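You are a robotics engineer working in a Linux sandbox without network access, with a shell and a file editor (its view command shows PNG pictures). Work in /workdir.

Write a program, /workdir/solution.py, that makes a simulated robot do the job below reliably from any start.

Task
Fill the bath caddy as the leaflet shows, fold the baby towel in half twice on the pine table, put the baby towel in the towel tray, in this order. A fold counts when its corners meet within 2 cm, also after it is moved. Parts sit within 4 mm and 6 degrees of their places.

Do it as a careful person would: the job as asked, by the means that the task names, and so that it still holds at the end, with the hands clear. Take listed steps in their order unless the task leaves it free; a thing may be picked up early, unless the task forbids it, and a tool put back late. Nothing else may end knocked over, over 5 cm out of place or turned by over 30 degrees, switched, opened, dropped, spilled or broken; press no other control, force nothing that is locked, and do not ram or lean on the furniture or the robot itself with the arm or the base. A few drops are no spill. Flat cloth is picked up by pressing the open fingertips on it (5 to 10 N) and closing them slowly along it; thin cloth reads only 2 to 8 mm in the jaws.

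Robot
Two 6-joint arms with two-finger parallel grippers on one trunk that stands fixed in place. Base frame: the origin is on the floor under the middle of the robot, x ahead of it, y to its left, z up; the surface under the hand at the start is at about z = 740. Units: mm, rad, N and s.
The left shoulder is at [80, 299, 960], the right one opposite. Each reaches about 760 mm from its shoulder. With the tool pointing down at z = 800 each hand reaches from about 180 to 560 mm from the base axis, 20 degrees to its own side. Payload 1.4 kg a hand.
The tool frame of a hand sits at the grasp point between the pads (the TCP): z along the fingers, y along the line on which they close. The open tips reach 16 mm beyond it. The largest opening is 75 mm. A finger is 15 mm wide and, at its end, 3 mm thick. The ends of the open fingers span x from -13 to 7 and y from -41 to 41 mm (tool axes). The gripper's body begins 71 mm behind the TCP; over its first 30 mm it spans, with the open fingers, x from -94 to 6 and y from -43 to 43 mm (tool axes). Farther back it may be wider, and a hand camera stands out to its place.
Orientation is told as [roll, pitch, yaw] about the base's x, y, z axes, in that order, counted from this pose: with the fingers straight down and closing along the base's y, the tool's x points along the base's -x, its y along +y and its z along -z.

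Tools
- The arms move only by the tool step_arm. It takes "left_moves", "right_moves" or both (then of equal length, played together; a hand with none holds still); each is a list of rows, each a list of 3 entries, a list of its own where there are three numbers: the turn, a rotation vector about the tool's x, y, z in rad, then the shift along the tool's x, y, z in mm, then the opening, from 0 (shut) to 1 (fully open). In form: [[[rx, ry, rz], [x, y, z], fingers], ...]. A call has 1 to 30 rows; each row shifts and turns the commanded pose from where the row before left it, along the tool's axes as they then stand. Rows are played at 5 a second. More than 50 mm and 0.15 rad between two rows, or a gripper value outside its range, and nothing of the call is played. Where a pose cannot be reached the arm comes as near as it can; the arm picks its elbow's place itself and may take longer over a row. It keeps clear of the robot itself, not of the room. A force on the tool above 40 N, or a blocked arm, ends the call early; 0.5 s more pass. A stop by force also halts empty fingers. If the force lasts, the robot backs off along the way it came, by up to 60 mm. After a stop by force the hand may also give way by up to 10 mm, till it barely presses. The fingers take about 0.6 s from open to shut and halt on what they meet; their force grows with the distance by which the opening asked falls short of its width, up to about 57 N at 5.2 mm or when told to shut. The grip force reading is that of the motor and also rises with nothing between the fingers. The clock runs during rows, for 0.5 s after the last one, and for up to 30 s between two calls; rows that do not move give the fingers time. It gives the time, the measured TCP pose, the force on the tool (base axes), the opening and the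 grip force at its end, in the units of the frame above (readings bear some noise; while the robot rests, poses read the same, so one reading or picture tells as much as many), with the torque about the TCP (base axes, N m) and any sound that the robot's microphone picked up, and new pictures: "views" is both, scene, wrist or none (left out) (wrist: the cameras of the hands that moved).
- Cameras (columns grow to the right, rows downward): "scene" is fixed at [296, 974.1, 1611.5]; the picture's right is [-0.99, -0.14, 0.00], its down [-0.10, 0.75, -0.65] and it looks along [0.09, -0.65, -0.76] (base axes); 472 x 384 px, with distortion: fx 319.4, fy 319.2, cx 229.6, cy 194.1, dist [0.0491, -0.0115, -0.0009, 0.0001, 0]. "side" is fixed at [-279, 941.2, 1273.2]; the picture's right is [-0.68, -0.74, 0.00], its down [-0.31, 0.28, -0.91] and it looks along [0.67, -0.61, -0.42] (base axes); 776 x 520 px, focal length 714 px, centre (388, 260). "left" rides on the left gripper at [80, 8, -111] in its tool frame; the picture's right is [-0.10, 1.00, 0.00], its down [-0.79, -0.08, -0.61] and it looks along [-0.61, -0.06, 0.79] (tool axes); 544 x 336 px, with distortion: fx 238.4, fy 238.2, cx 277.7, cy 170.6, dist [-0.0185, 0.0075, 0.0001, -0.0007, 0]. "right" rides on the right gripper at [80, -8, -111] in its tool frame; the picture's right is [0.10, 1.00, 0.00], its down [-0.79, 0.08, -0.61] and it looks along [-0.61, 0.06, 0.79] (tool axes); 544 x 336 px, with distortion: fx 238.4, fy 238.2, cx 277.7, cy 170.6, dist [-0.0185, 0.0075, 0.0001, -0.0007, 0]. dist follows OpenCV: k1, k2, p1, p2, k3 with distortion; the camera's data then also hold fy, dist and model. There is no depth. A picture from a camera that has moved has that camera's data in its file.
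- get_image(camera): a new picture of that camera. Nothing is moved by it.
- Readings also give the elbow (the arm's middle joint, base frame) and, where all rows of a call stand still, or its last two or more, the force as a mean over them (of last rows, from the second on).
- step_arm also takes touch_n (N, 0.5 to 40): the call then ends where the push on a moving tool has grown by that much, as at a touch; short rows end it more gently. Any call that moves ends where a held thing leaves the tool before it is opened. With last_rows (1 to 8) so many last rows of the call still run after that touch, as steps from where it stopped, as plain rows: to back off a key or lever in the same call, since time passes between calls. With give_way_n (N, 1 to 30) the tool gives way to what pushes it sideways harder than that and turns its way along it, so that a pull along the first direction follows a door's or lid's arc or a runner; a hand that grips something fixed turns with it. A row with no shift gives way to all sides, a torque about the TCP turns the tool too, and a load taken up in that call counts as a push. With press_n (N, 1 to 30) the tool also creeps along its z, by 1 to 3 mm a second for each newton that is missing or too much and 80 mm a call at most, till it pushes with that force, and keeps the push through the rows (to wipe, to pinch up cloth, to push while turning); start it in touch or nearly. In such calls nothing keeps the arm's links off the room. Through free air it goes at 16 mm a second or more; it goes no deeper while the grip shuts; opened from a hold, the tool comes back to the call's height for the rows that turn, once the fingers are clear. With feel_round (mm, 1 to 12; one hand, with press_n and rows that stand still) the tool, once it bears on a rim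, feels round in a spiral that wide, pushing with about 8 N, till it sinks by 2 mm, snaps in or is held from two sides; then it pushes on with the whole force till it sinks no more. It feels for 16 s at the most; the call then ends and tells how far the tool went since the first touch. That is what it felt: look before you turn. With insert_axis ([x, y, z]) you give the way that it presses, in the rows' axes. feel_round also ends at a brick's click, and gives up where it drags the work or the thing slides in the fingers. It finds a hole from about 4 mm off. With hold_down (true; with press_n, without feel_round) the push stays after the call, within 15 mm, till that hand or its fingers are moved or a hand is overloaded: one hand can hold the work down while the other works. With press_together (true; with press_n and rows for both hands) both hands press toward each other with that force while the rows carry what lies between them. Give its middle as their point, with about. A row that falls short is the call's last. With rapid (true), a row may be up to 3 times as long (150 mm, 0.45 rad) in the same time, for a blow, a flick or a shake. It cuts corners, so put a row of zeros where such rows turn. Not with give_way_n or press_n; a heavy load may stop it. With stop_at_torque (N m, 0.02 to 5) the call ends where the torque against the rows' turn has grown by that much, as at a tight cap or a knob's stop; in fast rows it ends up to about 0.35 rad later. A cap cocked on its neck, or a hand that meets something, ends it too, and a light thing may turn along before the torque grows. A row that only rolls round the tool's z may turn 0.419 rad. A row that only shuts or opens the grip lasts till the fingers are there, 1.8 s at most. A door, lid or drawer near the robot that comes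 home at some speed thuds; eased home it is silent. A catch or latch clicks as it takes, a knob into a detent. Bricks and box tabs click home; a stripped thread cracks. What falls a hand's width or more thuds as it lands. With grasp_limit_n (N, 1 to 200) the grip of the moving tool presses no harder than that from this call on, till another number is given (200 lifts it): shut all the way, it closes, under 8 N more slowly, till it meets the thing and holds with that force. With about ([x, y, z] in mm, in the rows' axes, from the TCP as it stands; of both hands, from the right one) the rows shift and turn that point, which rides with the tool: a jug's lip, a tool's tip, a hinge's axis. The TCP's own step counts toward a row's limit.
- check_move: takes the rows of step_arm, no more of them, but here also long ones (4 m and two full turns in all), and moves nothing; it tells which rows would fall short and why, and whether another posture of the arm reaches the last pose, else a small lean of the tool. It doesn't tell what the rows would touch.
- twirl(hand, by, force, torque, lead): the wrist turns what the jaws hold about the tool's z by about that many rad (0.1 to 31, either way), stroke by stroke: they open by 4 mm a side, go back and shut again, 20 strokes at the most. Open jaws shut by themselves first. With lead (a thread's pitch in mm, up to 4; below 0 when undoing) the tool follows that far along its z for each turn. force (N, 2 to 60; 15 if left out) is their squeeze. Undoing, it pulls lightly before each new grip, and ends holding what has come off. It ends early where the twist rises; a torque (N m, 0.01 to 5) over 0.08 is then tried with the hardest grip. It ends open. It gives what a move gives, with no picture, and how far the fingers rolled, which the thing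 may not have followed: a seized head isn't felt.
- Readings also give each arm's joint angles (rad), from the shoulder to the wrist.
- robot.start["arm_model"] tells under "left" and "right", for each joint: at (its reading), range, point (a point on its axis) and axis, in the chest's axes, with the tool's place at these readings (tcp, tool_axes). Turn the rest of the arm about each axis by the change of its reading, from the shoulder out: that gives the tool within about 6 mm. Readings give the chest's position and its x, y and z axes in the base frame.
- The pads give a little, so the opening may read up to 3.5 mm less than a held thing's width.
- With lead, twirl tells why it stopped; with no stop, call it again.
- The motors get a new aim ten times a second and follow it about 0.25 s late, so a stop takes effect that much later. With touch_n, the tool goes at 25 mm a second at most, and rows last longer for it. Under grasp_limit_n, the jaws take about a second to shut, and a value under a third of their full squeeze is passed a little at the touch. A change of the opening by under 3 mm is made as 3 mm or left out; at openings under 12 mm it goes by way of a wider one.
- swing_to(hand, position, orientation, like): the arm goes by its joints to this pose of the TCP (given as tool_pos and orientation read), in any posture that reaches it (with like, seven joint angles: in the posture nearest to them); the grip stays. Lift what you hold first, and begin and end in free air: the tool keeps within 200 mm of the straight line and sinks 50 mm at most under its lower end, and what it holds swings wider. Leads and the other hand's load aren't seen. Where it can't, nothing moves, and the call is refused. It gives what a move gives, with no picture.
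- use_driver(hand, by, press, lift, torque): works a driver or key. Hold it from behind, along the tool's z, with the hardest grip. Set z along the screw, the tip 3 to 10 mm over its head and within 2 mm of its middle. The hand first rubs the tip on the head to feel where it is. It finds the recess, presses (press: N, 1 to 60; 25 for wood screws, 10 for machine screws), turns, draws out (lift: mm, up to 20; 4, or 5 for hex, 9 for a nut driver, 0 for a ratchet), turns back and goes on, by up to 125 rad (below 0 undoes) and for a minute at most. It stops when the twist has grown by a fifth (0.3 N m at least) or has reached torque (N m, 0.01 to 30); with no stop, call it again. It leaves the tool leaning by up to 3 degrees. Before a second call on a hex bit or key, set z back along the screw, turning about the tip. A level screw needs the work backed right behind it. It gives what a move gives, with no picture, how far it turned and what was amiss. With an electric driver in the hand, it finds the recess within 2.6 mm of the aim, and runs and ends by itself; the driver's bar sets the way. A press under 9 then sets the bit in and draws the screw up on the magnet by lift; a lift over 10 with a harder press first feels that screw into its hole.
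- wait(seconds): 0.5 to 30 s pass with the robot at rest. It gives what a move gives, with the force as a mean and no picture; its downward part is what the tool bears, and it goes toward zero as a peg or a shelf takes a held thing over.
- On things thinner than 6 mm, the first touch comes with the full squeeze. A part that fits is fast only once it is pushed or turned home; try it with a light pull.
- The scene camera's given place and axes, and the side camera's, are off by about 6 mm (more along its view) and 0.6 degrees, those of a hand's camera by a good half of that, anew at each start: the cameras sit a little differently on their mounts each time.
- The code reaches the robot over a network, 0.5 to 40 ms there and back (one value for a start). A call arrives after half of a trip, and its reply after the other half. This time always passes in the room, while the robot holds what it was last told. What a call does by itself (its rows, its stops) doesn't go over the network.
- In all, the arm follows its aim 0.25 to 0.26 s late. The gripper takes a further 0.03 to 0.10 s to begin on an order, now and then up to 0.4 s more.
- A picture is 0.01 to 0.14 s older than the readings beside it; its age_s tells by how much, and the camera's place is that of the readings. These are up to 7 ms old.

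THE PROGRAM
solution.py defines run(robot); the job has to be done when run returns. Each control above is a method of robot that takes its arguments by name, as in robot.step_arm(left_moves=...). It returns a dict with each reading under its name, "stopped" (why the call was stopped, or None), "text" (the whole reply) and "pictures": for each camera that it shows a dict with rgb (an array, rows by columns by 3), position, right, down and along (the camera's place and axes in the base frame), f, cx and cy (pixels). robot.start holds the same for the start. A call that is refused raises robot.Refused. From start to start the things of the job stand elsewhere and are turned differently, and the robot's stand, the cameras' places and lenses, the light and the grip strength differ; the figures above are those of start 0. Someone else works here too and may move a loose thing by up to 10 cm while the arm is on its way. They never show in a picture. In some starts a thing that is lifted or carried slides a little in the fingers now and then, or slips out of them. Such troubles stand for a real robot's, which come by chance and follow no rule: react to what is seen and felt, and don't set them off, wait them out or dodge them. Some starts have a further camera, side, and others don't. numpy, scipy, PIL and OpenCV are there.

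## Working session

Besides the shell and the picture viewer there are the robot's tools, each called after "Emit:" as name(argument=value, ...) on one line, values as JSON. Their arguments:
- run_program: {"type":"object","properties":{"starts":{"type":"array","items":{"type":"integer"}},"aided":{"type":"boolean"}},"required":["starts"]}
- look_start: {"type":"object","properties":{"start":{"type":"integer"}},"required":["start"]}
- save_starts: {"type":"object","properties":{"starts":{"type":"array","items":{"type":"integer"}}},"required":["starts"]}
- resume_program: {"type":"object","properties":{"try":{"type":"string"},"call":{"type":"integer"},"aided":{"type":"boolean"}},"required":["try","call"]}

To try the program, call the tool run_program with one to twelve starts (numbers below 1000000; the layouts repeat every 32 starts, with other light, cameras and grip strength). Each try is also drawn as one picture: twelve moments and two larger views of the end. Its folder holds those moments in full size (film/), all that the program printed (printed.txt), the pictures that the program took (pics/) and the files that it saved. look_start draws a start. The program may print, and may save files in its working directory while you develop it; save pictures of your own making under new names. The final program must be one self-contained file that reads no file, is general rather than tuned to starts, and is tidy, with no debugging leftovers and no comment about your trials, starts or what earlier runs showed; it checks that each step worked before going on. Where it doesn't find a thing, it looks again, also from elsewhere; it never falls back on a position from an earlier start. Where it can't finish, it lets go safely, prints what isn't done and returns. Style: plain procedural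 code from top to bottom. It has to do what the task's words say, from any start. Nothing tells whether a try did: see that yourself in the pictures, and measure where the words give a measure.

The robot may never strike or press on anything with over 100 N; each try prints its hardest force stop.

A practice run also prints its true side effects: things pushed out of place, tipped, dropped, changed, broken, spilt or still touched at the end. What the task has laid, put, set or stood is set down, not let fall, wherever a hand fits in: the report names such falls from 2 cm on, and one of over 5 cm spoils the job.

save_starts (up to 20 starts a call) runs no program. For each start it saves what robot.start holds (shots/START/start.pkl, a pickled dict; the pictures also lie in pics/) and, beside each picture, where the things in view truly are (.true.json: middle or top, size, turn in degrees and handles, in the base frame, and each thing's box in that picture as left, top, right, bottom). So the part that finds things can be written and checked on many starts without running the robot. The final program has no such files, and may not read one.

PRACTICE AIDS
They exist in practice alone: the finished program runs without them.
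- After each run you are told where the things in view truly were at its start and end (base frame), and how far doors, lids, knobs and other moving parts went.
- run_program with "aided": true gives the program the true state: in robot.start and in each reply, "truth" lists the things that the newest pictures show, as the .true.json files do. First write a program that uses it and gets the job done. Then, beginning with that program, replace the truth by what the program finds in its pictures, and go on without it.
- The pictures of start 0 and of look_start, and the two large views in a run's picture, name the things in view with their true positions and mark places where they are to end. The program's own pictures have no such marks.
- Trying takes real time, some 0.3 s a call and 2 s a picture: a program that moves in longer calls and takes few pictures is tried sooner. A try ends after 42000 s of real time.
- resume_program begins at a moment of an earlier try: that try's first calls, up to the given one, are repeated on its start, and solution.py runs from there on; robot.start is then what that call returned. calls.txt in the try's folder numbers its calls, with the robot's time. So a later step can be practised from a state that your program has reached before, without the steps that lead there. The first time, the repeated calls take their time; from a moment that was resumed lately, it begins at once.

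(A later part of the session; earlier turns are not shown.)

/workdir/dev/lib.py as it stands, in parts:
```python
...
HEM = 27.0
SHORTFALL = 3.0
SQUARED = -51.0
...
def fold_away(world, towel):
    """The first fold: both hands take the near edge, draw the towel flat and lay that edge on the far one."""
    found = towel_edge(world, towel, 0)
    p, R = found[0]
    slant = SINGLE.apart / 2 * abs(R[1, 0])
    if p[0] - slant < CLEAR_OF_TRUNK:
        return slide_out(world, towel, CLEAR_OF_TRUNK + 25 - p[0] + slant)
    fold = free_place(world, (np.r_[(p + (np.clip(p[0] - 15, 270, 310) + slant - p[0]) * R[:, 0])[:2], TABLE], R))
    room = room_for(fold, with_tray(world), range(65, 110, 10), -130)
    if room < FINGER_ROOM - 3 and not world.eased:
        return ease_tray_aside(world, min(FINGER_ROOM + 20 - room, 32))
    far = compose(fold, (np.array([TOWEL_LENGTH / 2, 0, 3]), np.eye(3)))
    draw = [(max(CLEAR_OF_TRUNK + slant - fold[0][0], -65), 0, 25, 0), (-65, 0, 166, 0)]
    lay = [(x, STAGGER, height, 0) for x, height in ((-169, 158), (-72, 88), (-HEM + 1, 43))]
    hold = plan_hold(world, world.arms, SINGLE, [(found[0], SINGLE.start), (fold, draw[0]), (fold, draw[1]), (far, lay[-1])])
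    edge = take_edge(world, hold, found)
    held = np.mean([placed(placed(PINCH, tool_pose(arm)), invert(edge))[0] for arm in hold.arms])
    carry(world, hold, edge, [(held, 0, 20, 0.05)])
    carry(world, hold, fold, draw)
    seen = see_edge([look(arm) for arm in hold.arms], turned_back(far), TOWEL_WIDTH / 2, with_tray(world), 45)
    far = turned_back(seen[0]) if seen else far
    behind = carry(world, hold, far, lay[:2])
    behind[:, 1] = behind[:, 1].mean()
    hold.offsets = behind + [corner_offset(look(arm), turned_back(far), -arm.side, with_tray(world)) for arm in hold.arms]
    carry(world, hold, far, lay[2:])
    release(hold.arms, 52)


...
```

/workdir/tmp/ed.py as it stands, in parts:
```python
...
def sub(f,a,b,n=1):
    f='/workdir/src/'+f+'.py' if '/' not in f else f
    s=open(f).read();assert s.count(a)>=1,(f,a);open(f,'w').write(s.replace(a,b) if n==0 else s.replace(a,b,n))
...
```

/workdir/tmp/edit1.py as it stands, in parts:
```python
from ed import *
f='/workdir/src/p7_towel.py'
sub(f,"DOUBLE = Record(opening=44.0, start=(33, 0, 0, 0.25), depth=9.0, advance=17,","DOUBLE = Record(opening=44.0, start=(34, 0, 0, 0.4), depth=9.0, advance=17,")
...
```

```bash
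cd /workdir && cat src/p8_run.py src/p6_caddy.py
```

```text
# ------------------------------------------------------------------- the job

def calibrate_arms(world):
    """Find the caddy, and calibrate one arm after the other on it."""
    left, right = world.arms
    aside = [300, -330, 1000], tool_axes(0, 0.1)
    swing(right, motors_for(right, *aside))
    world.caddy = calibrate(left, find_caddy(left), [100, 100, 300], 8)
    swing(left, motors_for(left, [200, 600, 1000], tool_axes(1.1)))
    calibrate(right, world.caddy, [0.5, 0.5, 2], 7)
    swing(right, motors_for(right, *aside))


def what_is_left(world):
    """The parts of the job that are not done, for a program that has to stop."""
    left = ["the %s is not in its place in the caddy" % thing.name for thing in world.things if not thing.placed]
    return left + ["the towel is not folded twice"] * (world.folds < 2) + ["the towel is not in the tray"]


def run(robot):
    world = Record(arms=[new_arm(robot, "left"), new_arm(robot, "right")], things=leaflet_parts(),
                   caddy=None, leaflet=None, tray=None, stands={}, stood=[], doubted=True, folds=0, eased=False)
    try:
        calibrate_arms(world)
        fill_caddy(world.arms[0], world)
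        fold_and_put_away(world)
        doubts = ["the %s does not sit quite right" % thing.name for thing in world.things if thing.askew]
        print("The caddy is filled, and the towel lies folded in the tray. Not done: %s." % ("; ".join(doubts) or "nothing"))
    except Trouble as trouble:
        print("Stopped, because %s. Not done: %s." % (trouble, "; ".join(what_is_left(world))))
    try:
        if world.caddy is not None:
            stand_back(world, [])
    except Trouble as trouble:
        print("While taking the hands away: %s" % trouble)


# --------------------------------------------------------- filling the caddy

OVER_ALL = TABLE + 145
SURVEY = [((260, 330, 990), 0, -0.1), ((270, 620, 990), 0.5, 0.1), ((430, 600, 1000), 0.4, 0.4), ((430, 330, 1000), 0, 0.15)]
FURTHER = [((400, 120, 990), -0.2, 0.2), ((230, 170, 1000), -0.3, -0.05), ((330, 480, 990), 1.3, 0.1), ((370, 740, 990), 0.9, 0.65),
           ((540, 450, 990), 0.2, 0.45), ((450, 380, 960), -1.0, 0.1)]


def carried_spheres(arm, thing=None, held=None):
    spheres = hand_spheres(max(arm.grip * 75, arm.width))
    if thing:
        points = placed(thing.points[::len(thing.points) // 70 + 1], held)
        spheres = np.vstack([spheres, np.c_[points, np.ones(len(points))]])
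    return spheres


def travel(arm, world, pose, thing=None, held=None):
    """Go over to above a tool pose. Gives the postures that lead down to it."""
    goal = motors_for(arm, *pose)
    if slack(goal) < 0:
        raise Trouble("a pose is out of reach")
    up, over, down = route(arm, obstacles(world, [thing]), carried_spheres(arm, thing, held), goal, TABLE + 60 if thing else OVER_ALL)
    follow((arm, up + over), rest=2, learn=0.15)
    return down


def levelled(pose):
    return pose[0], rot_z(yaw_of(pose[1]))


def note_pose(world, thing, pose):
    thing.pose = pose
    world.stood.append(pose[0])
    if thing.stand and is_upright(pose) and not in_caddy(world, pose[0]):
        world.stands[thing.name] = (levelled(pose), [thing.stand])


def refit(views, world, thing):
    """Fit a resting thing anew: as it was, where its colours are, and turned. Gives the share of its
    outline that the pictures bear out; inf if too little of it is in sight."""
    p, R = thing.pose
    if is_upright(thing.pose):
        p, R = levelled((np.r_[p[:2], TABLE + (FLOOR if in_caddy(world, p) else thing.foot)], R))
    screens = obstacles(world, [thing])
    fit = fit_resting(views, thing, (p, R), 10, screens, 2)
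    spots = np.r_[fit.pose[0][:2], p[2]] + grid(np.zeros(3), 27, 27, 3) @ rot_z(yaw_of(fit.pose[1])).T
    scores, guesses = probe_scores(views, colour_probes(thing), spots, fit.pose[1]), []
    if scores.max() > scores[len(scores) // 2] + 0.04:
        guesses.append((spots[scores.argmax()], R))
    if thing.alike < YAWS and not thing.socket and fit.share < 0.8 and fit.count >= 25:
        guesses += [(spots[scores.argmax()], rot_z(k * np.pi / 4) @ R) for k in range(1, 8 // thing.alike)]
    other = max((fit_resting(views, thing, guess, 10, screens, 2) for guess in guesses), key=lambda other: other.support, default=fit)
    fit = other if other.share > fit.share + 0.05 and other.support > fit.support + 3 else fit
    if fit.count >= 25 and fit.share > 0.45 and np.linalg.norm(fit.pose[0] - p) < 42:
        note_pose(world, thing, fit.pose)
    return fit.share if fit.count >= 45 or fit.share > 0.45 else np.inf


def see_caddy(view, world, caddy, spread, screens):
    """The caddy's pose as this picture shows it, from a guess; the world's caddy follows it."""
    for doubt in (spread, 8):
        fit, share, count, _ = fit_caddy(view, caddy, [doubt, doubt, doubt / 2 + 1, 8, 8, 4 * doubt], (2 * doubt + 3, 6, 4, 2, 2), screens)
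        if share > 0.55 and count > 30:
            move_caddy(world, fit)
            return fit
    if share < 0.35 and in_sight(view, project(view, placed(CADDY_EDGES[0], caddy))).sum() > 170:
        raise Trouble("the caddy is not where it was")
    return caddy


def move_caddy(world, pose):
    level = np.r_[pose[0][:2], TABLE], rot_z(yaw_of(pose[1]))
    for thing in world.things:
        if thing.placed:
            thing.pose = compose(level, compose(invert(world.caddy), thing.pose))
    world.caddy = level


def contents(world, held=(), moved=(np.zeros(3), np.eye(3))):
    """The solids of the things, with those in the caddy moved by a pose."""
    found = [*held] + [(compose(moved, thing.pose) if thing.placed else thing.pose, thing.solids) for thing in world.things if thing.pose is not None]
    return gather(found) if found else None


def locate_caddy(views, world):
    """Find the caddy anew if it has been moved."""
    def best_fit(poses):
        screens = [contents(world, [], compose(pose, invert(world.caddy))) for pose in poses]
        return max((fit_caddy(view, pose, [8, 8, 4, 8, 8, 50], (16, 10, 6, 4, 2, 2), screen) for view in views for pose, screen in zip(poses, screens)),
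                   key=lambda fit: fit[1] * fit[2])

    fit = best_fit([world.caddy])
    if fit[1] < 0.55 or fit[2] < 70:
        top = [[x, y, 40] for x in range(-128, 129, 16) for y in (13, 67)] + [[x, y, 40] for x in (103, 129) for y in range(-66, 10, 12)]
        wood = [[x, y, 0] for x in range(-128, 129, 16) for y in (-85, 85)] + [[x, y, 0] for x in (-147, 147) for y in range(-64, 65, 16)]
        probes, spots = [(np.array(top, float), "white"), (np.array(wood, float), "pine")], grid(world.caddy[0], 132, 132, 6)
        scores = [(probe_scores(views, probes, spots, turn), turn) for turn in (world.caddy[1] @ rot_z(yaw) for yaw in np.radians(np.arange(-45, 46, 3)))]
        fit = best_fit([(spots[score.argmax()], turn) for score, turn in sorted(scores, key=lambda item: -item[0].max())[:5]])
    if fit[1] > 0.55 and fit[2] > 70:
        move_caddy(world, fit[0])


def locate(views, world, tipped):
    """Find in the pictures whichever things are not where they were known to be."""
    locate_caddy(views, world)
    for thing in world.things:
        if thing.pose is not None and not thing.placed and refit(views, world, thing) < 0.3:
            thing.pose = None
    for thing in sorted((thing for thing in world.things if thing.pose is None), key=lambda thing: (thing.foot, -thing.solids[0][6])):
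        beside = [p + 55 * rot_z(turn)[:, 0] for (p, _), _ in world.stands.values() for turn in np.arange(8) * np.pi / 4]
        fits = [search_thing(views, thing, np.eye(3), bodies(world), beside if thing.stand else [])]
        fits += [search_thing(views, thing, tip, bodies(world), []) for tip in thing.fallen if tipped]
        if any(fits):
            note_pose(world, thing, max(filter(None, fits), key=lambda fit: fit.support).pose)


def survey(arm, world):
    """Look over the table, and from further places while a thing is missing."""
    views, world.doubted = [], False
    for places in (SURVEY, FURTHER):
        for point, yaw, lean in places:
            follow((arm, travel(arm, world, lifted(arm, (point, tool_axes(yaw, lean)), 0))), rest=2, learn=0.15)
            views.append(look(arm))
        if world.leaflet is None:
            world.leaflet = find_leaflet(views)[0]
        locate(views, world, places is FURTHER)
        if all(thing.pose is not None for thing in world.things):
            return


def as_planned(arm, world, thing, planned):
    """Look, and tell whether the thing and its neighbours are where the plan took them to be."""
    view = look(arm)
    for other in world.things:
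        near = other.pose is not None and not other.placed and other.alarms < 2 and np.linalg.norm(other.pose[0] - planned[0]) < 220
        if (near or other is thing) and refit([view], world, other) < (0.25 if other is thing else 0.1):
            other.pose, other.alarms, world.doubted = None, other.alarms + 1, True
            return False
    return np.linalg.norm(thing.pose[0] - planned[0]) < 28


def back_out(arm, distance=APPROACH):
    p, R = tool_pose(arm)
    follow((arm, line(arm, (p, R), (p - distance * R[:, 2], R), 18)), learn=0.15)


def holds(arm):
    return arm.grip == 0 and arm.width > 0.4


def pick_up(arm, world, thing, grasp):
    """Grip a thing. Gives its pose in the tool's frame, or None if things were not as planned."""
    planned, opening = thing.pose, min(grasp.width + 2 * grip_gap(world, thing), 75)
    arm.grip = opening / 75
    p, R = compose(planned, grasp.tool)
    down = travel(arm, world, (p - APPROACH * R[:, 2], R))
    if len(down) > 1 and not as_planned(arm, world, thing, planned):
        return None
    follow((arm, down), rest=2)
    for back in (30, 0):
        if not as_planned(arm, world, thing, planned):
            back_out(arm, APPROACH - 30 if back == 0 else 1)
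            return None
        p, R = compose(thing.pose, grasp.tool)
        move(arm, p - back * R[:, 2], R, -14 * R[:, 2], within=3.0 if back else 1.8, step=15)
    set_fingers(arm, 0, grasp_limit_n=thing.squeeze)
    if not holds(arm) or not -7 < arm.width - grasp.width < 5:
        set_fingers(arm, max(opening, min(arm.width + 6, 75)))
        back_out(arm)
        return None
    return see_gripped(look(arm), world, thing, grasp)


def jaws_frame(view, grasp):
    """The point between the jaws at which a thing is held, with y along the closing line and z upward."""
    return placed(placed(grasp.point, invert(grasp.tool)), view.tool), axes_about(view.tool[1][:, 1], UP)


def hand_freedom(view, pose, grasp, shifts, turns):
    """How a held thing's pose may be wrong: across the jaws, between them and away from the camera,
    and turned about the gripped point sideways, about the closing line and about the upright."""
    point, axes = jaws_frame(view, grasp)
    return np.hstack([freedom(pose, shifts, [], (point, axes_about(axes[:, 1], pose[0] - view.p))), freedom(pose, [], turns, (point, axes))])


def see_gripped(view, world, thing, grasp):
    """The pose in the tool's frame of a thing that the jaws have just shut on."""
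    closing = view.tool[1][:, 1]
    pose = thing.pose[0] - closing * ((placed(grasp.point, thing.pose) - view.tool[0]) @ closing), thing.pose[1]
    ways = hand_freedom(view, pose, grasp, [1.5, 0.8, 0.5], thing.sway)
    fit, share, _ = fit_outline([view], thing.parts, pose, ways, obstacles(world, [thing]), (8, 5, 3, 2, 2), sheen=0.5)
    return compose(invert(view.tool), fit if share > 0.4 else pose)


def axes_about(y, z):
    """Axes with this y, and their z as near as can be to the given one."""
    x = unit(np.cross(y, z))
    return np.column_stack([x, y, np.cross(x, y)])


def see_in_hand(view, world, thing, grasp, gripped):
    """The held thing's pose in the tool's frame, from a picture, and whether it has slid since it was gripped.
    Its distance from the camera shows least well, and is changed only by a slide."""
    (p, R), screens, slides = compose(view.tool, gripped), obstacles(world, [thing]), []
    ways = hand_freedom(view, (p, R), grasp, [1.0, 0.8, 1.0], np.multiply(thing.sway, (1, 1.5, 0.4)))
    firm, share, _ = fit_outline([view], thing.parts, (p, R), ways, screens, (5, 3, 2, 2), sheen=0.5)
    for drop in range(-10, 31 if share < 0.78 else -10, 10):
        ways = freedom((p - drop * UP, R), [1.0, 0.8, 6], np.maximum(thing.sway, (0, 70, 0)), jaws_frame(view, grasp))
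        fit = fit_outline([view], thing.parts, (p - drop * UP, R), ways, screens, (12, 8, 5, 3, 2, 2), sheen=0.5)
        slides.append((fit[1] * min(fit[2] / 30, 1) - 0.002 * abs(drop), fit[0]))
    worth, slid = max(slides, key=lambda slide: slide[0], default=(0, None))
    if worth > max(share + 0.11, 0.45):
        return compose(invert(view.tool), slid), True
    return compose(invert(view.tool), firm) if share > 0.35 else gripped, False


def likeliest_error(ray, misses, rim):
    """The error of a held thing's measured foot that is most worth allowing for, when the foot met the rim
    at these measured offsets from its place. It is largest along the camera's ray."""
    draws = np.random.default_rng(0).standard_t(4, (1200, 4))
    errors = 0.8 * draws[:, :3] + 2.5 * draws[:, 3:] * ray
    weights = np.ones(len(errors))
    for offset in misses:
        weights *= 1 - 0.85 * ramp(-np.linalg.norm((offset + errors)[:, :2], axis=1), -1.6, 1.8)
    if misses:
        weights *= 0.02 + np.exp(-((np.clip(np.median(misses, 0)[2] - rim + 0.7, -6, 6) + errors[:, 2]) / 3) ** 2)
    near = np.exp(-((errors[:, None, :2] - errors[:, :2]) ** 2).sum(2) / 3) * weights
    best = near.sum(1).argmax()
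    return np.r_[errors[best, :2], np.average(errors[:, 2], weights=near[best])] if misses else np.zeros(3)


def let_go(arm, world, thing, grasp):
    """Open as far as the neighbours allow, and back out."""
    solids = obstacles(world, [thing])
    gap = next((gap for gap in (8, 6, 4, 3) if clearance(arm_spheres(arm, arm.q, hand_spheres(grasp.width + 2 * gap)), solids) > 2), RELEASE_GAP)
    set_fingers(arm, min(grasp.width + 2 * gap, 75), rows=2)
    back_out(arm)


def put_down(arm, world, thing, plan, hold):
    """Carry the held thing to the plan's goal and set it down there. Where it meets a rim it is lifted,
    and tried where the touches so far leave the most hope. What has no hole to guide it is measured before it is let go."""
    inside, caddy, error, misses = compose(invert(world.caddy), plan.goal), world.caddy, np.zeros(3), []
    tight = thing.socket and (plan.final or thing.stand is not None and is_upright(plan.goal))
    rim = thing.rim if plan.final else thing.stand[6] if tight else 0
    hover = max(rim, 34) + 5 if tight else 50 + FLOOR - placed(thing.points, inside)[:, 2].min() if plan.final else 10

    def tool_at(height):
        p, R = compose(caddy, inside) if plan.final else plan.goal
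        return compose((p + height * UP - error, R), invert(hold.seen))

    def measure(spread):
        nonlocal caddy
        view = look(arm)
        if not holds(arm):
            raise Trouble("it slipped out of the fingers")
        hold.seen, slid = see_in_hand(view, world, thing, plan.grasp, hold.gripped)
        if slid:
            hold.gripped = hold.seen
            misses.clear()
        if plan.final:
            caddy = see_caddy(view, world, caddy, spread, contents(world, [(compose(view.tool, hold.seen), thing.solids)]))
        return unit(compose(view.tool, hold.seen)[0] - view.p)

    measure(3)
    down = travel(arm, world, tool_at(56), thing, hold.seen)
    if len(down) > 1:
        measure(5)
    follow((arm, down), rest=2)
    ray = measure(4)
    for attempt in range(14 if tight else 6):
        error = likeliest_error(ray, misses, rim)
        for again in range(3):
            move(arm, *tool_at(hover), 12 * UP, within=1.0 if tight else 1.6, step=15, about=hold.seen[0])
            if tight and attempt == again == 0:
                measure(2)
            if np.linalg.norm(miss(arm, *tool_at(hover), hold.seen[0])[:2]) < (1.1 if tight else 2):
                break
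        offset = hover * UP + sink(arm, *tool_at(hover), hold.seen[0], hover + (1 if thing.socket else 3))
        if tight and 8 <= offset[2] < rim - 5:
            offset += sink(arm, *tool_pose(arm), hold.seen[0], offset[2] - 2)
        landed = there = offset[2] < 8 or tight and sum(way[2] < rim - 9 for way in [offset, *misses]) > 1 and offset[2] < rim - 9
        if landed and plan.final and not tight:
            error, misses[:] = np.zeros(3), []
            measure(2)
            there = np.linalg.norm(miss(arm, *tool_at(0), hold.seen[0])[:2]) < 2.2 + 0.25 * attempt
        if there:
            thing.pose = compose(tool_pose(arm), hold.seen)
            return let_go(arm, world, thing, plan.grasp)
        follow((arm, line(arm, tool_pose(arm), tool_at(hover + 6), 9, hold.seen[0])), learn=0)
        if not landed:
            misses.append(offset - error)
            ray = measure(2)
    raise Trouble("it did not go into its place")


def look_at_caddy(arm, world, postures):
    """Pictures from some postures (None: from here), with their poses set right by what they show of the caddy."""
    views, fits = [], []
    for q in postures:
        if q is not None:
            follow((arm, travel(arm, world, forward(arm, q + arm.offsets))), rest=2)
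        views.append(look(arm))
        fits.append(see_caddy(views[-1], world, world.caddy, 4, contents(world)))
    for view, fit in zip(views, fits):
        view.p, view.R = compose(compose(world.caddy, invert(fit)), (view.p, view.R))
    return views


def sits_right(views, world, thing):
    """Measure a thing at its place in the caddy, and tell whether it sits right; None if too little of it is in sight."""
    place = place_of(world.caddy, thing)
    start = place[0], rot_z(yaw_of(thing.pose[1]))
    middle = (thing.points.max(0) + thing.points.min(0)) / 2 * UP
    tilt = 60 if thing.socket and len(views) > 1 else 25
    ways = freedom(start, [3, 3, 1.2] if thing.socket else [5, 5, 1.2], [tilt, tilt, 100], (place[0] + 20 * UP, np.eye(3)))
    pose, share, count = fit_outline(views, thing.parts, start, ways, obstacles(world, [thing]))
    if count < 25:
        return None
    thing.pose = pose if share > 0.33 else None
    off = np.linalg.norm((placed(middle, pose) - place[0])[:2])
    turn = abs(wrap(yaw_of(pose[1]) - yaw_of(place[1]), 2 * np.pi / thing.alike)) if thing.alike < YAWS else 0
    wobbles = thing.name == "thermometer" and len(views) > 1 and pose[1][2, 2] < np.cos(0.07)
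    return share > 0.33 and (off < 2.9 or thing.socket) and turn < 0.08 and not wobbles


def overlooks(arm, world, thing):
    """Postures, one from each side, in which the hand's camera has the steepest and freest view of a thing's place."""
    place, solids, best = place_of(world.caddy, thing), obstacles(world, [thing]), {}
    points = placed(thing.points[::len(thing.points) // 40 + 1], place)
    for yaw, lean, aside in product(np.arange(-1.8, 1.9, 0.4), np.arange(0, 1, 0.1), (-0.6, -0.3, 0, 0.3, 0.6)):
        R = rot_z(heading(arm, place[0])) @ rot_y(-lean) @ tool_axes(yaw)
        ray = R @ unit(np.array([-0.25, aside, 0.95]))
        eye = points.mean(0) - 290 * ray
        p = eye - R @ arm.mount[0]
        q = motors_for(arm, p, R)
        if slack(q) > 0.05 and elbow_bend(arm, q) > 0.8 and p[2] > OVER_ALL + 20:
            best[yaw > 0] = min(best.get(yaw > 0, (9, q)), (ray[2] + screened(eye, points, solids).mean(), q), key=lambda item: item[0])
    return [q for _, q in best.values()]


def is_in_place(arm, world, thing):
    """Check a thing that has just been put in; where the first look leaves a doubt, also from above."""
    put = thing.pose
    verdict = sits_right(look_at_caddy(arm, world, [None]), world, thing)
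    if not verdict and not thing.socket:
        thing.pose = put
        verdict = sits_right(look_at_caddy(arm, world, overlooks(arm, world, thing)), world, thing)
    return verdict in (True, None)


def lift(arm, height):
    p, R = tool_pose(arm)
    follow((arm, line(arm, (p, R), (p + height * UP, R), 12)))


def turn_in_place(arm, world, thing, plan, held):
    """Give the held thing the plan's direction, a little lifted, and set it down where it stood."""
    rise, start = 18 if thing.socket else 5, tool_pose(arm)
    p, R = compose((placed(held[0], start), plan.goal[1]), invert(held))
    stops = [start, (start[0] + rise * UP, start[1]), (p + rise * UP, R), (p, R)]
    follow((arm, [q for a, b in zip(stops, stops[1:]) for q in line(arm, a, b, 15, held[0])]), learn=0)
    thing.pose = compose(tool_pose(arm), held)
    let_go(arm, world, thing, plan.grasp)


def transfer(arm, world, thing, plan):
    """Carry out one plan; a thing that can't be set down there is put back. Tells whether it could be gripped."""
    near = np.linalg.norm((plan.goal[0] - thing.pose[0])[:2]) < (5 if thing.socket else 15) and is_upright(thing.pose)
    held = pick_up(arm, world, thing, plan.grasp)
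    if held is None:
        return False
    if near and (not plan.final or thing.name == "hairbrush"):
        turn_in_place(arm, world, thing, plan, held)
        return True
    hold, back = Record(gripped=held, seen=held), Record(grasp=plan.grasp, goal=levelled(compose(tool_pose(arm), held)), final=False)
    was_upright, thing.pose, thing.placed = is_upright(thing.pose), None, False
    try:
        lift(arm, 45)
        put_down(arm, world, thing, plan, hold)
    except Trouble:
        if holds(arm) and was_upright:
            put_down(arm, world, thing, back, hold)
        raise
    return True


def recover(arm, world):
    """Lower whatever is still held till it rests, let go and get clear."""
    p, R = tool_pose(arm)
    try:
        if holds(arm):
            sink(arm, p, R, np.zeros(3), min(p[2] - TABLE - 15, 90))
    except Trouble as trouble:
        print("While letting go: %s" % trouble)
    try:
        set_fingers(arm, min(arm.width + 6, 75), rows=2)
        back_out(arm, 40)
    except Trouble as trouble:
        print("While getting clear: %s" % trouble)
    world.doubted = True


def fill_in(arm, world, thing):
    """Bring one thing to its place in the caddy. One that is nearly there and can't be set better is left as it lies."""
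    for attempt in range(8):
        if thing.pose is None or world.doubted:
            survey(arm, world)
        if thing.pose is None:
            raise Trouble("the " + thing.name + " was not found")
        moved, plan = next_move(arm, world, thing)
        if np.isinf(plan.cost):
            break
        try:
            if transfer(arm, world, moved, plan) and plan.final:
                thing.placed = is_in_place(arm, world, thing)
        except Trouble as trouble:
            print("While moving the %s: %s" % (moved.name, trouble))
            moved.spurned.append(plan.grasp.key)
            recover(arm, world)
        if thing.placed:
            return
    if thing.pose is None or np.linalg.norm(thing.pose[0] - place_of(world.caddy, thing)[0]) > 12:
        raise Trouble("the " + thing.name + " could not be brought to its place")
    thing.placed = thing.askew = True


def fill_caddy(arm, world):
    """Put all things into the caddy, look it over, and set right what doesn't sit right."""
    for attempt in range(4):
        for thing in world.things:
            if not thing.placed:
                fill_in(arm, world, thing)
        views = look_at_caddy(arm, world, calibration_postures(arm, world.caddy, 4))
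        for thing in world.things:
            thing.placed = thing.askew or sits_right(views, world, thing) in (True, None)
        if all(thing.placed for thing in world.things):
            return
    raise Trouble("not all things sit right in the caddy")
```

```bash
cd /workdir && cat dev/build.sh dev/tail_all.py dev/tail_t.py && cat tmp/ed.py && ls runs | tail -30
```

```text
#!/bin/bash
# build.sh [tail files...] : concatenates src parts and dev tails into solution.py
cd /workdir; cat src/p*.py "$@" > solution.py; cat src/p*.py > dev/lib.py
mkdir -p /tmp/bchk; cd /tmp/bchk; python3 - <<'P'
import runpy,ast,builtins
g=runpy.run_path('/workdir/solution.py');t=ast.parse(open('/workdir/solution.py').read())
bound={n.id for n in ast.walk(t) if isinstance(n,ast.Name) and not isinstance(n.ctx,ast.Load)}|{n.arg for n in ast.walk(t) if isinstance(n,ast.arg)}|{n.name for n in ast.walk(t) if isinstance(n,(ast.FunctionDef,ast.ExceptHandler,ast.alias))}
print('built; undefined:',sorted({n.id for n in ast.walk(t) if isinstance(n,ast.Name)}-bound-set(g)-set(dir(builtins))))
P

def _begin(world): G.robot.arms=world.arms;G.robot.extra=world
spy('calibrate_arms',None,_begin)
def _filled(*a):
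    G.truth=G.robot.get_image(camera='scene').get('truth',[])
    for t in G.robot.extra.things: P('END',t.name,t.placed,in_caddy_true(t))
spy('fill_caddy',_filled)
_run=run
def run(robot):
    robot=G.robot=Counted(robot);robot.cap=1500
    try: _run(robot)
    except Exception: P(traceback.format_exc()[-600:])
    except Cap: P('Error: CAP')
    robot.cap=1e9;P('OVER',robot.n)

def run(robot):
    robot=Counted(robot);G.robot=robot;L,Rt,cad=setup(robot);robot.arms=[L,Rt];robot.cap=450
    world=robot.extra=true_world(robot,cad);world.arms=[L,Rt];world.folds=0;world.eased=False
    try: fold_and_put_away(world)
    except Exception: P(traceback.format_exc()[-400:])
    except Cap: P('Error: CAP')

import re
def sub(f,a,b,n=1):
    f='/workdir/src/'+f+'.py' if '/' not in f else f
    s=open(f).read();assert s.count(a)>=1,(f,a);open(f,'w').write(s.replace(a,b) if n==0 else s.replace(a,b,n))
def subdef(f,name,new):
    f='/workdir/src/'+f+'.py' if '/' not in f else f
    s=open(f).read();a=s.index('def %s('%name);m=re.search(r'\n\n\n',s[a:]);b=a+m.start() if m else len(s.rstrip('\n'))
    open(f,'w').write(s[:a]+new.strip('\n')+s[b:] if new.strip() else s[:a]+s[b:].lstrip('\n'))
096_start30
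097_start30
098_start30
099_start30
100_start30
101_start30
102_start30
103_start30
104_start0
104_start10
104_start14
104_start17
104_start19
104_start2
104_start20
104_start23
104_start27
104_start31
104_start8
104_start9
105_start17
106_start9
107_start14
107_start16
107_start17
107_start19
107_start2
107_start23
107_start25
107_start8
```

```bash
cd /workdir/tmp && python3 - <<'E'
from ed import *
sub('p7_towel','SHORTFALL = 3.0','SHORTFALL = 7.5')
sub('p7_towel','(-HEM + 1, 43)','(-HEM - 1, 43)')
E
cat ts.py; python3 ts.py 107; cat ../dev/spyt.py
```

```text
# ts.py RUN: one line per start, corners in the towel's own frame at each stage
import sys,re,glob,numpy as np
def f(v): return '(%d %d)'%tuple(np.round(v[:2]))
for run in sys.argv[1].split(','):
  for d in sorted(glob.glob('/workdir/runs/%s*'%run),key=lambda d:int(d.split('start')[-1])):
    stage=None;yaw=ty=0;grip='';rows=[];bad=[]
    for l in open(d+'/log.txt'):
        if l.startswith('STAGE'): stage=int(l.split()[1]);n=l.split()[2]
        if l.startswith(' GRIP') and stage: m=re.search(r'\[(\S+)\] \[(\S+)\] (\w) s(\S+) d(\d*)',l);grip=m[3]+m[1]
        if l.startswith('TRAY ') and 'yaw' in l: ty=np.radians(float(re.search(r'yaw (\S+)',l)[1]))
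        if l.startswith(('TROUBLE','MESS','Error','Trace','VARIANT','lib.','Trouble')): bad.append(l[:70].strip())
        if l.startswith('SNAP') and '[' in l and l.split()[1] in('fold1','fold2','tray','jog'):
            tag=l.split()[1];c=np.array(l[l.index('[')+1:l.index(']')].split(),float).reshape(4,3)
            if tag=='fold1': e=c[3]-c[2];yaw=np.arctan2(e[1],e[0])-np.pi/2
            a=ty if tag in('tray','jog') else yaw
            if tag=='jog': grip='j'
            r=(c-c[3])@np.array([[np.cos(a),-np.sin(a),0],[np.sin(a),np.cos(a),0],[0,0,1]])
            if tag=='fold1':
                if abs(r[0,0])<100: rows.append('L%sR%s'%(f(r[0]),f(r[1]-r[2])))
            else: rows.append('%s %s%s%s%s =%.0f'%(grip,f(r[0]),f(r[1]),f(r[2]),'z%d'%r[2,2] if r[2,2]>24 else '',max(np.linalg.norm((p-q)[:2]) for p in c for q in c)))
    print(d.split('start')[-1],' | '.join(rows),*bad[:3])
2 L(-8 14)R(11 21) | r5.2 (-6 11)(-14 16)(-25 7) =26 | r8.4 (-7 6)(-14 13)(-14 -4) =19 | j (-6 1)(-14 1)(-13 -8)z27 =15
8 L(-7 12)R(7 21) | r5.3 (-7 10)(-4 11)(-10 4) =13 | r8.8 (-8 7)(-5 9)(-4 -6) =15 | j (-9 4)(-5 4)(-2 -6) =12
14 L(-7 8)R(7 15) | r5.8 (-7 9)(-12 11)(-14 -1) =16 | r8.2 (-5 3)(-7 7)(-4 -12) =19 | j (-6 0)(-7 2)(1 -13) =17
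16 L(0 11)R(11 16) | r4.6 (1 11)(-7 13)(-19 4) =21 | r8.6 (-1 6)(-7 12)(-8 -5) =17 | j (-1 0)(-6 3)(-6 -8)z29 =11
17 L(-2 3)R(4 8) | r4.0 (-2 3)(0 4)(-4 -10) =15 | r8.2 (-2 -1)(0 2)(8 -21) =25 | j (-3 1)(0 2)(11 -15) =21
19 L(-5 13)R(9 20) | r5.7 (-5 12)(-7 10)(-22 2) =22 | r7.8 (-5 13)(-7 16)(-6 -2) =18 | j (-5 13)(-7 16)(-6 -2) =18 | j (-6 13)(-8 17)(-7 -2) =18 | j (-7 9)(-8 9)(-7 -3) =13
23 L(-6 13)R(8 21) | r3.8 (-5 10)(-10 9)(-19 5) =19 | r7.8 (-7 7)(-7 9)(-2 -11) =21 | j (-6 1)(-7 2)(0 -9) =13
25 L(7 8)R(13 17) | r3.8 (7 7)(5 5)(-10 -4) =20 | r7.7 (8 4)(8 3)(5 -23) =26 | j (8 1)(8 2)(10 -19) =22

# ---- dev logging for the towel
import functools,traceback
G.last=None;G.keep=True
def tw(T): return next((t for t in T if t['name']=='baby towel'),None)
def snap(tag,cam=None):
    T=G.robot.get_image(camera=cam or ('side' if 'side' in G.robot.start['pictures'] or G.side else 'scene'))['truth'];t=tw(T) or tw(G.robot.get_image(camera='scene')['truth'])
    G.T={x['name']:x for x in T}
    if t is None: P('SNAP',tag,'unseen');return
    c=np.array(t['own_corners'],float);G.c=c;G.t=t
    P('SNAP',tag,mark(G.robot),c.ravel().astype(int),t['top_z'],t.get('lies_open'));return c
G.side=False
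def _edge(r,views,edge,half,*a):
    t=tw(G.truth)
    if r is None or t is None: P(' EDGE',G.robot.n,None if r is None else (r[0][0],r[1]));return
    (p,R),h=r;c=placed(np.array(t['own_corners'],float),invert((p,R)))
    P(' EDGE',G.robot.n,p[:2],'yaw %.1f half %.1f'%(np.degrees(wrap(yaw_of(R),np.pi/2)),h),'moved',placed(p,invert(edge))[:2],'true',[(k,int(round(x[0])),int(round(x[1]))) for k,x in enumerate(c) if abs(x[0])<50])
spy('see_edge',_edge)
spy('see_towel',lambda r,*a:P(' BOX',G.robot.n,r.frame[0][:2],'%.1f'%np.degrees(yaw_of(r.frame[1])),r.size,r.folds))
def _tray(r,*a):
    t=next((t for t in G.truth if t['name']=='towel tray'),None)
    if t and 'top' not in t: P(t);t['top']=t['centre']
    if t and not hasattr(G,'tray0'): G.tray0=np.array(t['top'],float)
    P('TRAY',G.robot.n,r[0][:2],'yaw %.1f'%np.degrees(yaw_of(r[1])),t and (r[0][:2]-t['top'][:2],round(np.degrees(wrap(yaw_of(r[1])-np.radians(t['yaw']+90),np.pi)),1)))
spy('tray_in',lambda r,*a:_tray(r) if r else P('TRAY none',G.robot.n))
def _press(r,arms,poses,d): G.press=[(a.hand[0],-miss(a,*p,PINCH),p[1][:2,2]*100) for a,p in zip(arms,poses)]
spy('press_on',lambda r,arms,poses,d,inside=0:(_press(r,arms,poses,d),np.any(inside) and P('TUCK',np.linalg.norm(inside))))
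def _take(r,world,hold,*a): P(' GRIP',G.robot.n,[a.width for a in hold.arms],np.round(hold.asides,2).tolist(),hold.arms[0].hand[0],'s%.2f'%hold.start[3],'d%s'%sys._getframe(2).f_locals.get('draw','') if len(hold.arms)==1 else '','c%.1f'%hold.cost,G.press);snap('grip')
spy('take_edge',_take)
spy('release',None,lambda arms,o:P(' pre',mark(G.robot)))
def _glide(r,arms,paths,**k): G.last=[(a.hand[0],a.width,-miss(a,*path[-1],PINCH),path[-1][1][:2,2]*100) for a,path in zip(arms,paths)]
spy('glide',_glide)
def _carry(r,*a,**k): P(' CARRY',G.robot.n,G.last);snap('carry')
G.quiet=False
spy('carry',lambda r,*a,**k:None if G.quiet else _carry(r))
spy('free_place',lambda r,w,n:P(' lane',r[0][:2],placed(r[0],invert(n))[:2]))
def rel(tag):
    c=snap(tag);e=c[0]-c[3] if tag=='flat' else None
    P('REL',tag,((c[:3]-c[3])[:,:2]).ravel().astype(int) if tag!='fold1' else np.r_[(c[0]-c[3])[:2],(c[1]-c[2])[:2]].astype(int),'z',(c[:,2]-740).astype(int),'max %.0f'%(max(np.linalg.norm((a-b)[:2]) for a in c for b in c) if tag!='fold1' else max(np.linalg.norm((c[0]-c[3])[:2]),np.linalg.norm((c[1]-c[2])[:2]))))
def true_world(robot,cad):
    T=robot.get_image(camera='scene')['truth'];things=leaflet_parts();N={'soap':'baby soap','duck':'little duck','thermometer':'bath thermometer','hairbrush':'baby hairbrush'}
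    divs=[t for t in T if t['name']=='caddy divider'];D={t['name']:t for t in T}
    for th in things:
        t=(divs.pop() if divs else None) if 'divider' in th.name else D.get(N.get(th.name,th.name))
        if t:
            R=rot_z(np.radians(t['yaw']));th.pose=(np.array([*t['centre'][:2],t['foot_top_z'][0]],float)-(R[:,0]*3 if 'brush' in th.name else 0),R)
    return Record(caddy=cad,things=things,leaflet=None,stands={t.name:(t.pose,[t.stand]) for t in things if t.stand and t.pose},doubted=False,tray=None,stood=[])
def auto(robot,table):
    p=np.r_[robot.start['left_tool_pos'],robot.start['right_tool_pos']];best=None
    for run,n in table:
        r,L,Rt=resume(robot,run,n);d=np.linalg.norm(np.r_[forward(as_drawn(L),L.q)[0],forward(as_drawn(Rt),Rt.q)[0]]-p)
        if best is None or d<best[0]: best=(d,r,L,Rt,run,n)
    P('resumed',round(best[0],1),best[4:]);G.robot=best[1];G.side=True
    try: G.robot.get_image(camera='side')
    except Exception: G.side=False
    G.robot.extra.arms=list(best[2:4]);G.keep=True
    return best[1:4]
def in_tray(tag):
    T=G.robot.get_image(camera='scene')['truth'];trs=[x for x in T if x['name']=='towel tray'] or [G.T.get('towel tray')];tr=trs[0];t=G.t
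    if tr is None: return P('notray')
    at=np.array(tr.get('top') or tr['centre'],float);yaw=tr['yaw']+90
    F=(at,rot_z(wrap(np.radians(yaw),np.pi)));b=placed(np.array(t['corners'],float),invert(F));c=placed(G.c,invert(F))
    P('TRAYFIT',tag,'box',b[:,:2].min(0).astype(int),b[:,:2].max(0).astype(int),'centre',placed(np.array(t['centre']),invert(F)).astype(int),'rel',(c[:3]-c[3])[:,:2].astype(int).ravel(),'tray moved',(at-G.tray0)[:2],'' if 'top' in tr else trs)
def _stage(k):
    def before(world,towel): P('STAGE',k,mark(G.robot));G.n0=G.robot.n
    def after(r,world,towel):
        rel(['fold1','fold2','tray'][k])
        if k==2: in_tray('end');P('INTRAY',mark(G.robot))
    spy(['fold_away','fold_aside','put_in_tray'][k],after,before)
for k in range(3): _stage(k)
spy('see_in_tray',lambda r,*a:P('ENDS',G.robot.n,np.round([r or 0],1)))
spy('stroke_top',lambda r,*a:(P(' stroke',G.stroke),rel('jog'),in_tray('jog')))
spy('let_towel_go',lambda r,w:snap('after'),lambda w:(P('TROUBLE',G.robot.n,sys.exc_info()[1]),snap('trouble')))
spy('fold_and_put_away',None,lambda w:(setattr(G,'thing',None),snap('flat')))
spy('release',None,lambda *a:setattr(G,'stroke',G.last))
spy('corner_offset',lambda r,view,edge,side,s:tw(G.truth) and P(' CORNER',G.robot.n,r[:2],min((((np.array(c)-placed(np.array([0,side*130,0]),edge)-r)[:2]) for c in tw(G.truth)['own_corners']),key=np.linalg.norm)))
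def variant(table):
    f='/workdir/tmp/variant.txt';k=int(open(f).read());open(f,'w').write(str(k+1));P('VARIANT',table[k%len(table)]);return table[k%len(table)]

def _bodies(tag):
    snap(tag);T={x['name']:x for x in G.robot.get_image(camera='scene')['truth']}
    P(' BODIES',[(k,np.round(v.get('centre') or v.get('top'),0)[:2].tolist(),v.get('yaw')) for k,v in T.items() if k=='bath caddy' or 'block' in k or 'brush' in k])
```

```bash
cd /workdir && wc runs/093_start{11,19,20,8}/log.txt && cat dev/spy.py && cat runs/093_start11/printed.txt | head -30
```

```text
  541  6678 36651 runs/093_start11/log.txt
   55   667  3858 runs/093_start19/log.txt
  405  5177 28303 runs/093_start20/log.txt
  409  5078 27533 runs/093_start8/log.txt
 1410 17600 96345 total

# ---- dev logging by wrapping
import functools,traceback
NAMES={'first divider':'caddy divider','second divider':'caddy divider','soap':'baby soap','duck':'little duck','thermometer':'bath thermometer','hairbrush':'baby hairbrush'}
G=Record(robot=None,truth=[],world=None,pic=0)
def true_of(thing,near=None):
    c=[t for t in G.truth if t['name']==NAMES.get(thing.name,thing.name)]
    if not c: return None
    return min(c,key=lambda t:np.linalg.norm(np.array(t['centre'])-near)) if near is not None else c[0]
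def centre_of(thing):
    pts=np.vstack([p for p,_ in thing.parts]);c=pts.max(0)/2+(0.5 if 'jar' in thing.name else -.5 if 'brush' in thing.name else .2 if 'divider' in thing.name else 0)
    return c*[0,0,1]+([3,0,0] if 'brush' in thing.name else 0)
def err(thing,pose):
    if pose is None: return 'None'
    c=placed(centre_of(thing),pose);t=true_of(thing,c)
    if t is None: return 'notruth'
    e=c-t['centre'];s='e%.0f,%.0f,%.0f'%tuple(e)
    if thing.alike<3: s+=' y%.0f'%np.degrees(wrap(yaw_of(pose[1])-np.radians(t['yaw']),2*np.pi/thing.alike))
    return s+' t%.0f/%s'%(np.degrees(np.arccos(min(pose[1][2,2],1))),t.get('tilt'))
def in_caddy_true(thing):
    c=[t for t in G.truth if t['name']=='bath caddy']
    if not c: return 'nocaddy'
    c=c[0];cp=(np.array([*c['centre'][:2],740.]),rot_z(np.radians(c['yaw'])));pl=place_of(cp,thing);w=placed(centre_of(thing),pl);t=true_of(thing,w)
    if t is None: return 'unseen'
    return 'TRUE off %s yaw %.0f tilt %s'%((t['centre']-w)@cp[1],np.degrees(wrap(np.radians(t['yaw']-c['yaw']),2*np.pi/thing.alike)) if thing.alike<3 else 0,t.get('tilt'))
def spy(name,after=None,before=None):
    f=globals()[name]
    @functools.wraps(f)
    def g(*a,**k):
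        if before: before(*a,**k)
        r=f(*a,**k)
        if after: after(r,*a,**k)
        return r
    globals()[name]=g
LASTFIT=[]
def _look(r,arm):
    G.truth=G.robot.last.get('truth',[]);G.view=r;r.n=G.robot.n
    if KEEP: pickle.dump((pack(r),G.truth),open('v%d.pkl'%r.n,'wb'))
KEEP=True
def pack(v):
    d={k:x for k,x in vars(v).items() if k in('rgb','hidden','p','R','focal','centre','dist','tool','angles')};d['rgb']=cv2.imencode('.png',v.rgb)[1];d['hidden']=cv2.imencode('.png',v.hidden.astype(np.uint8))[1];return d
spy('look',_look)
spy('fit_outline',lambda r,*a,**k:LASTFIT.append('s%.2f n%d'%r[1:]))
spy('fit_caddy',lambda r,*a,**k:LASTFIT.append('cs%.2f n%d'%r[1:3]))
V=1
def _refit(r,views,world,thing,*a):
    if thing is G.thing or r<.3: P('  refit',G.robot.n,thing.name,'%.2f'%r,LASTFIT[-1],err(thing,thing.pose))
G.thing=None
spy('refit',_refit)
spy('see_in_hand',lambda r,view,world,thing,grasp,held:P('  SLID' if r[1] else '  hand',G.robot.n,LASTFIT[-2:],err(thing,compose(view.tool,r[0])),'d',r[0][0]-held[0],rot_vector(r[0][1]@held[1].T)*1e3,'w',G.robot.arms[0].width),lambda *a:LASTFIT.clear())
spy('likeliest_error',lambda r,ray,misses,rim:P('  AIM',r,len(misses)) if misses else None)
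def _sb(arm,p,R,about,depth): G.m0=miss(arm,p,R,about)
spy('sink',lambda r,arm,p,R,about,depth:P('  SINK',G.robot.n,'h %.1f'%(depth-1+r[2]),'miss',G.m0,'at',r[:2],'end',-miss(arm,p,R,about)[:2]),_sb)
spy('see_caddy',lambda r,view,world,caddy,*a:P('  caddy',LASTFIT[-1],(r[0]-caddy[0],rot_vector(r[1]@caddy[1].T)*1e3)))
spy('move',lambda r,arm,p,R,back=None,**k:P('  move',G.robot.n,r) if back is not None and np.linalg.norm(r)>2 else None)
def _nm(r,arm,world,thing):
    m,pl=r;G.thing=m;P('PLAN',G.robot.n,m.name,'final' if pl.final else pl.goal[0],'c%.0f'%pl.cost,pl.grasp.key[:2],'l%.1f'%LEANS[pl.grasp.key[2]],m.pose[0])
spy('next_move',_nm)
spy('pick_up',lambda r,arm,world,thing,grasp:P(' picked',G.robot.n,r is not None,'w',arm.width,LASTFIT[-1:],None if r is None else (placed(thing.pose[0],invert(tool_pose(arm)))-r[0])))
spy('let_go',None,lambda arm,world,thing,grasp:P(' letgo',G.robot.n,'z %.1f'%(thing.pose[0][2]-744),G.robot.last.get(arm.hand+'_force')))
spy('sits_right',lambda r,views,world,thing:P(' SITS' if len(views)==1 else ' FINAL',G.robot.n,thing.name,r,LASTFIT[-1],None if thing.pose is None else (placed(centre_of(thing),compose(invert(world.caddy),thing.pose))-thing.place-centre_of(thing),round(np.degrees(wrap(yaw_of(thing.pose[1])-yaw_of(world.caddy[1])))),'t%.0f'%np.degrees(np.arccos(min(thing.pose[1][2,2],1)))),in_caddy_true(thing)))
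def _survey(r,arm,world):
    G.truth=G.robot.get_image(camera='scene').get('truth',[])
    P('survey',G.robot.n,[(t.name[:5],err(t,t.pose)) for t in world.things if not t.placed],world.leaflet[0])
spy('survey',_survey)
spy('fill_in',None,lambda arm,world,thing:P('==',thing.name,'mark',mark(G.robot)))
def started(robot):
    import os,glob
    G.robot=robot
def auto_resume(robot):
    """find the state file of the resumed moment from RESUME table"""
    import glob,os
    p=np.array(robot.start['left_tool_pos']);best=None
    for run,n in RESUME:
        r,L,Rt=resume(robot,run,n);d=np.linalg.norm(forward(as_drawn(L),L.q)[0]-p)
        if best is None or d<best[0]: best=(d,r,L,Rt,run,n)
    P('resumed',best[0],best[4:]);G.robot=best[1]
    for a in best[2:4]: a.robot=best[1]
    return best[1:4]
_follow=follow
def follow(*tracks,**k):
    r=_follow(*tracks,**k);arm,ps=tracks[0]
    if arm.hand=='left' and G.thing is not None:
        e=forward(arm,ps[-1]+arm.offsets)[0]-tool_pose(arm)[0]
        if k.get('settle'): print(json.dumps([G.robot.n,list(ps[-1]),list(ps[-5]),list(arm.q),list(arm.command),list(gear_angles(arm)),list(e)]),file=_g,flush=True)
    return r
_g=open('land.txt','w')

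spy('recover',None,lambda arm,world:P('RECOVER',G.robot.n,G.thing.name,str(sys.exc_info()[1])[:90],tool_pose(arm)[0],[(t['centre'],t.get('tilt'),t.get('yaw')) for t in G.robot.get_image(camera='scene').get('truth',[]) if t['name']==NAMES.get(G.thing.name,G.thing.name)]))

spy('regain_command',None,lambda arm,reply:P('REGAIN',G.robot.n,arm.hand,reply['stopped'],(arm.command-arm.q)*1e3))
While moving the bath foam bottle: it did not go into its place
While moving the body milk bottle: the hand did not get to its goal
While moving the soap: a pose is out of reach
While moving the duck: the caddy is not where it was
```

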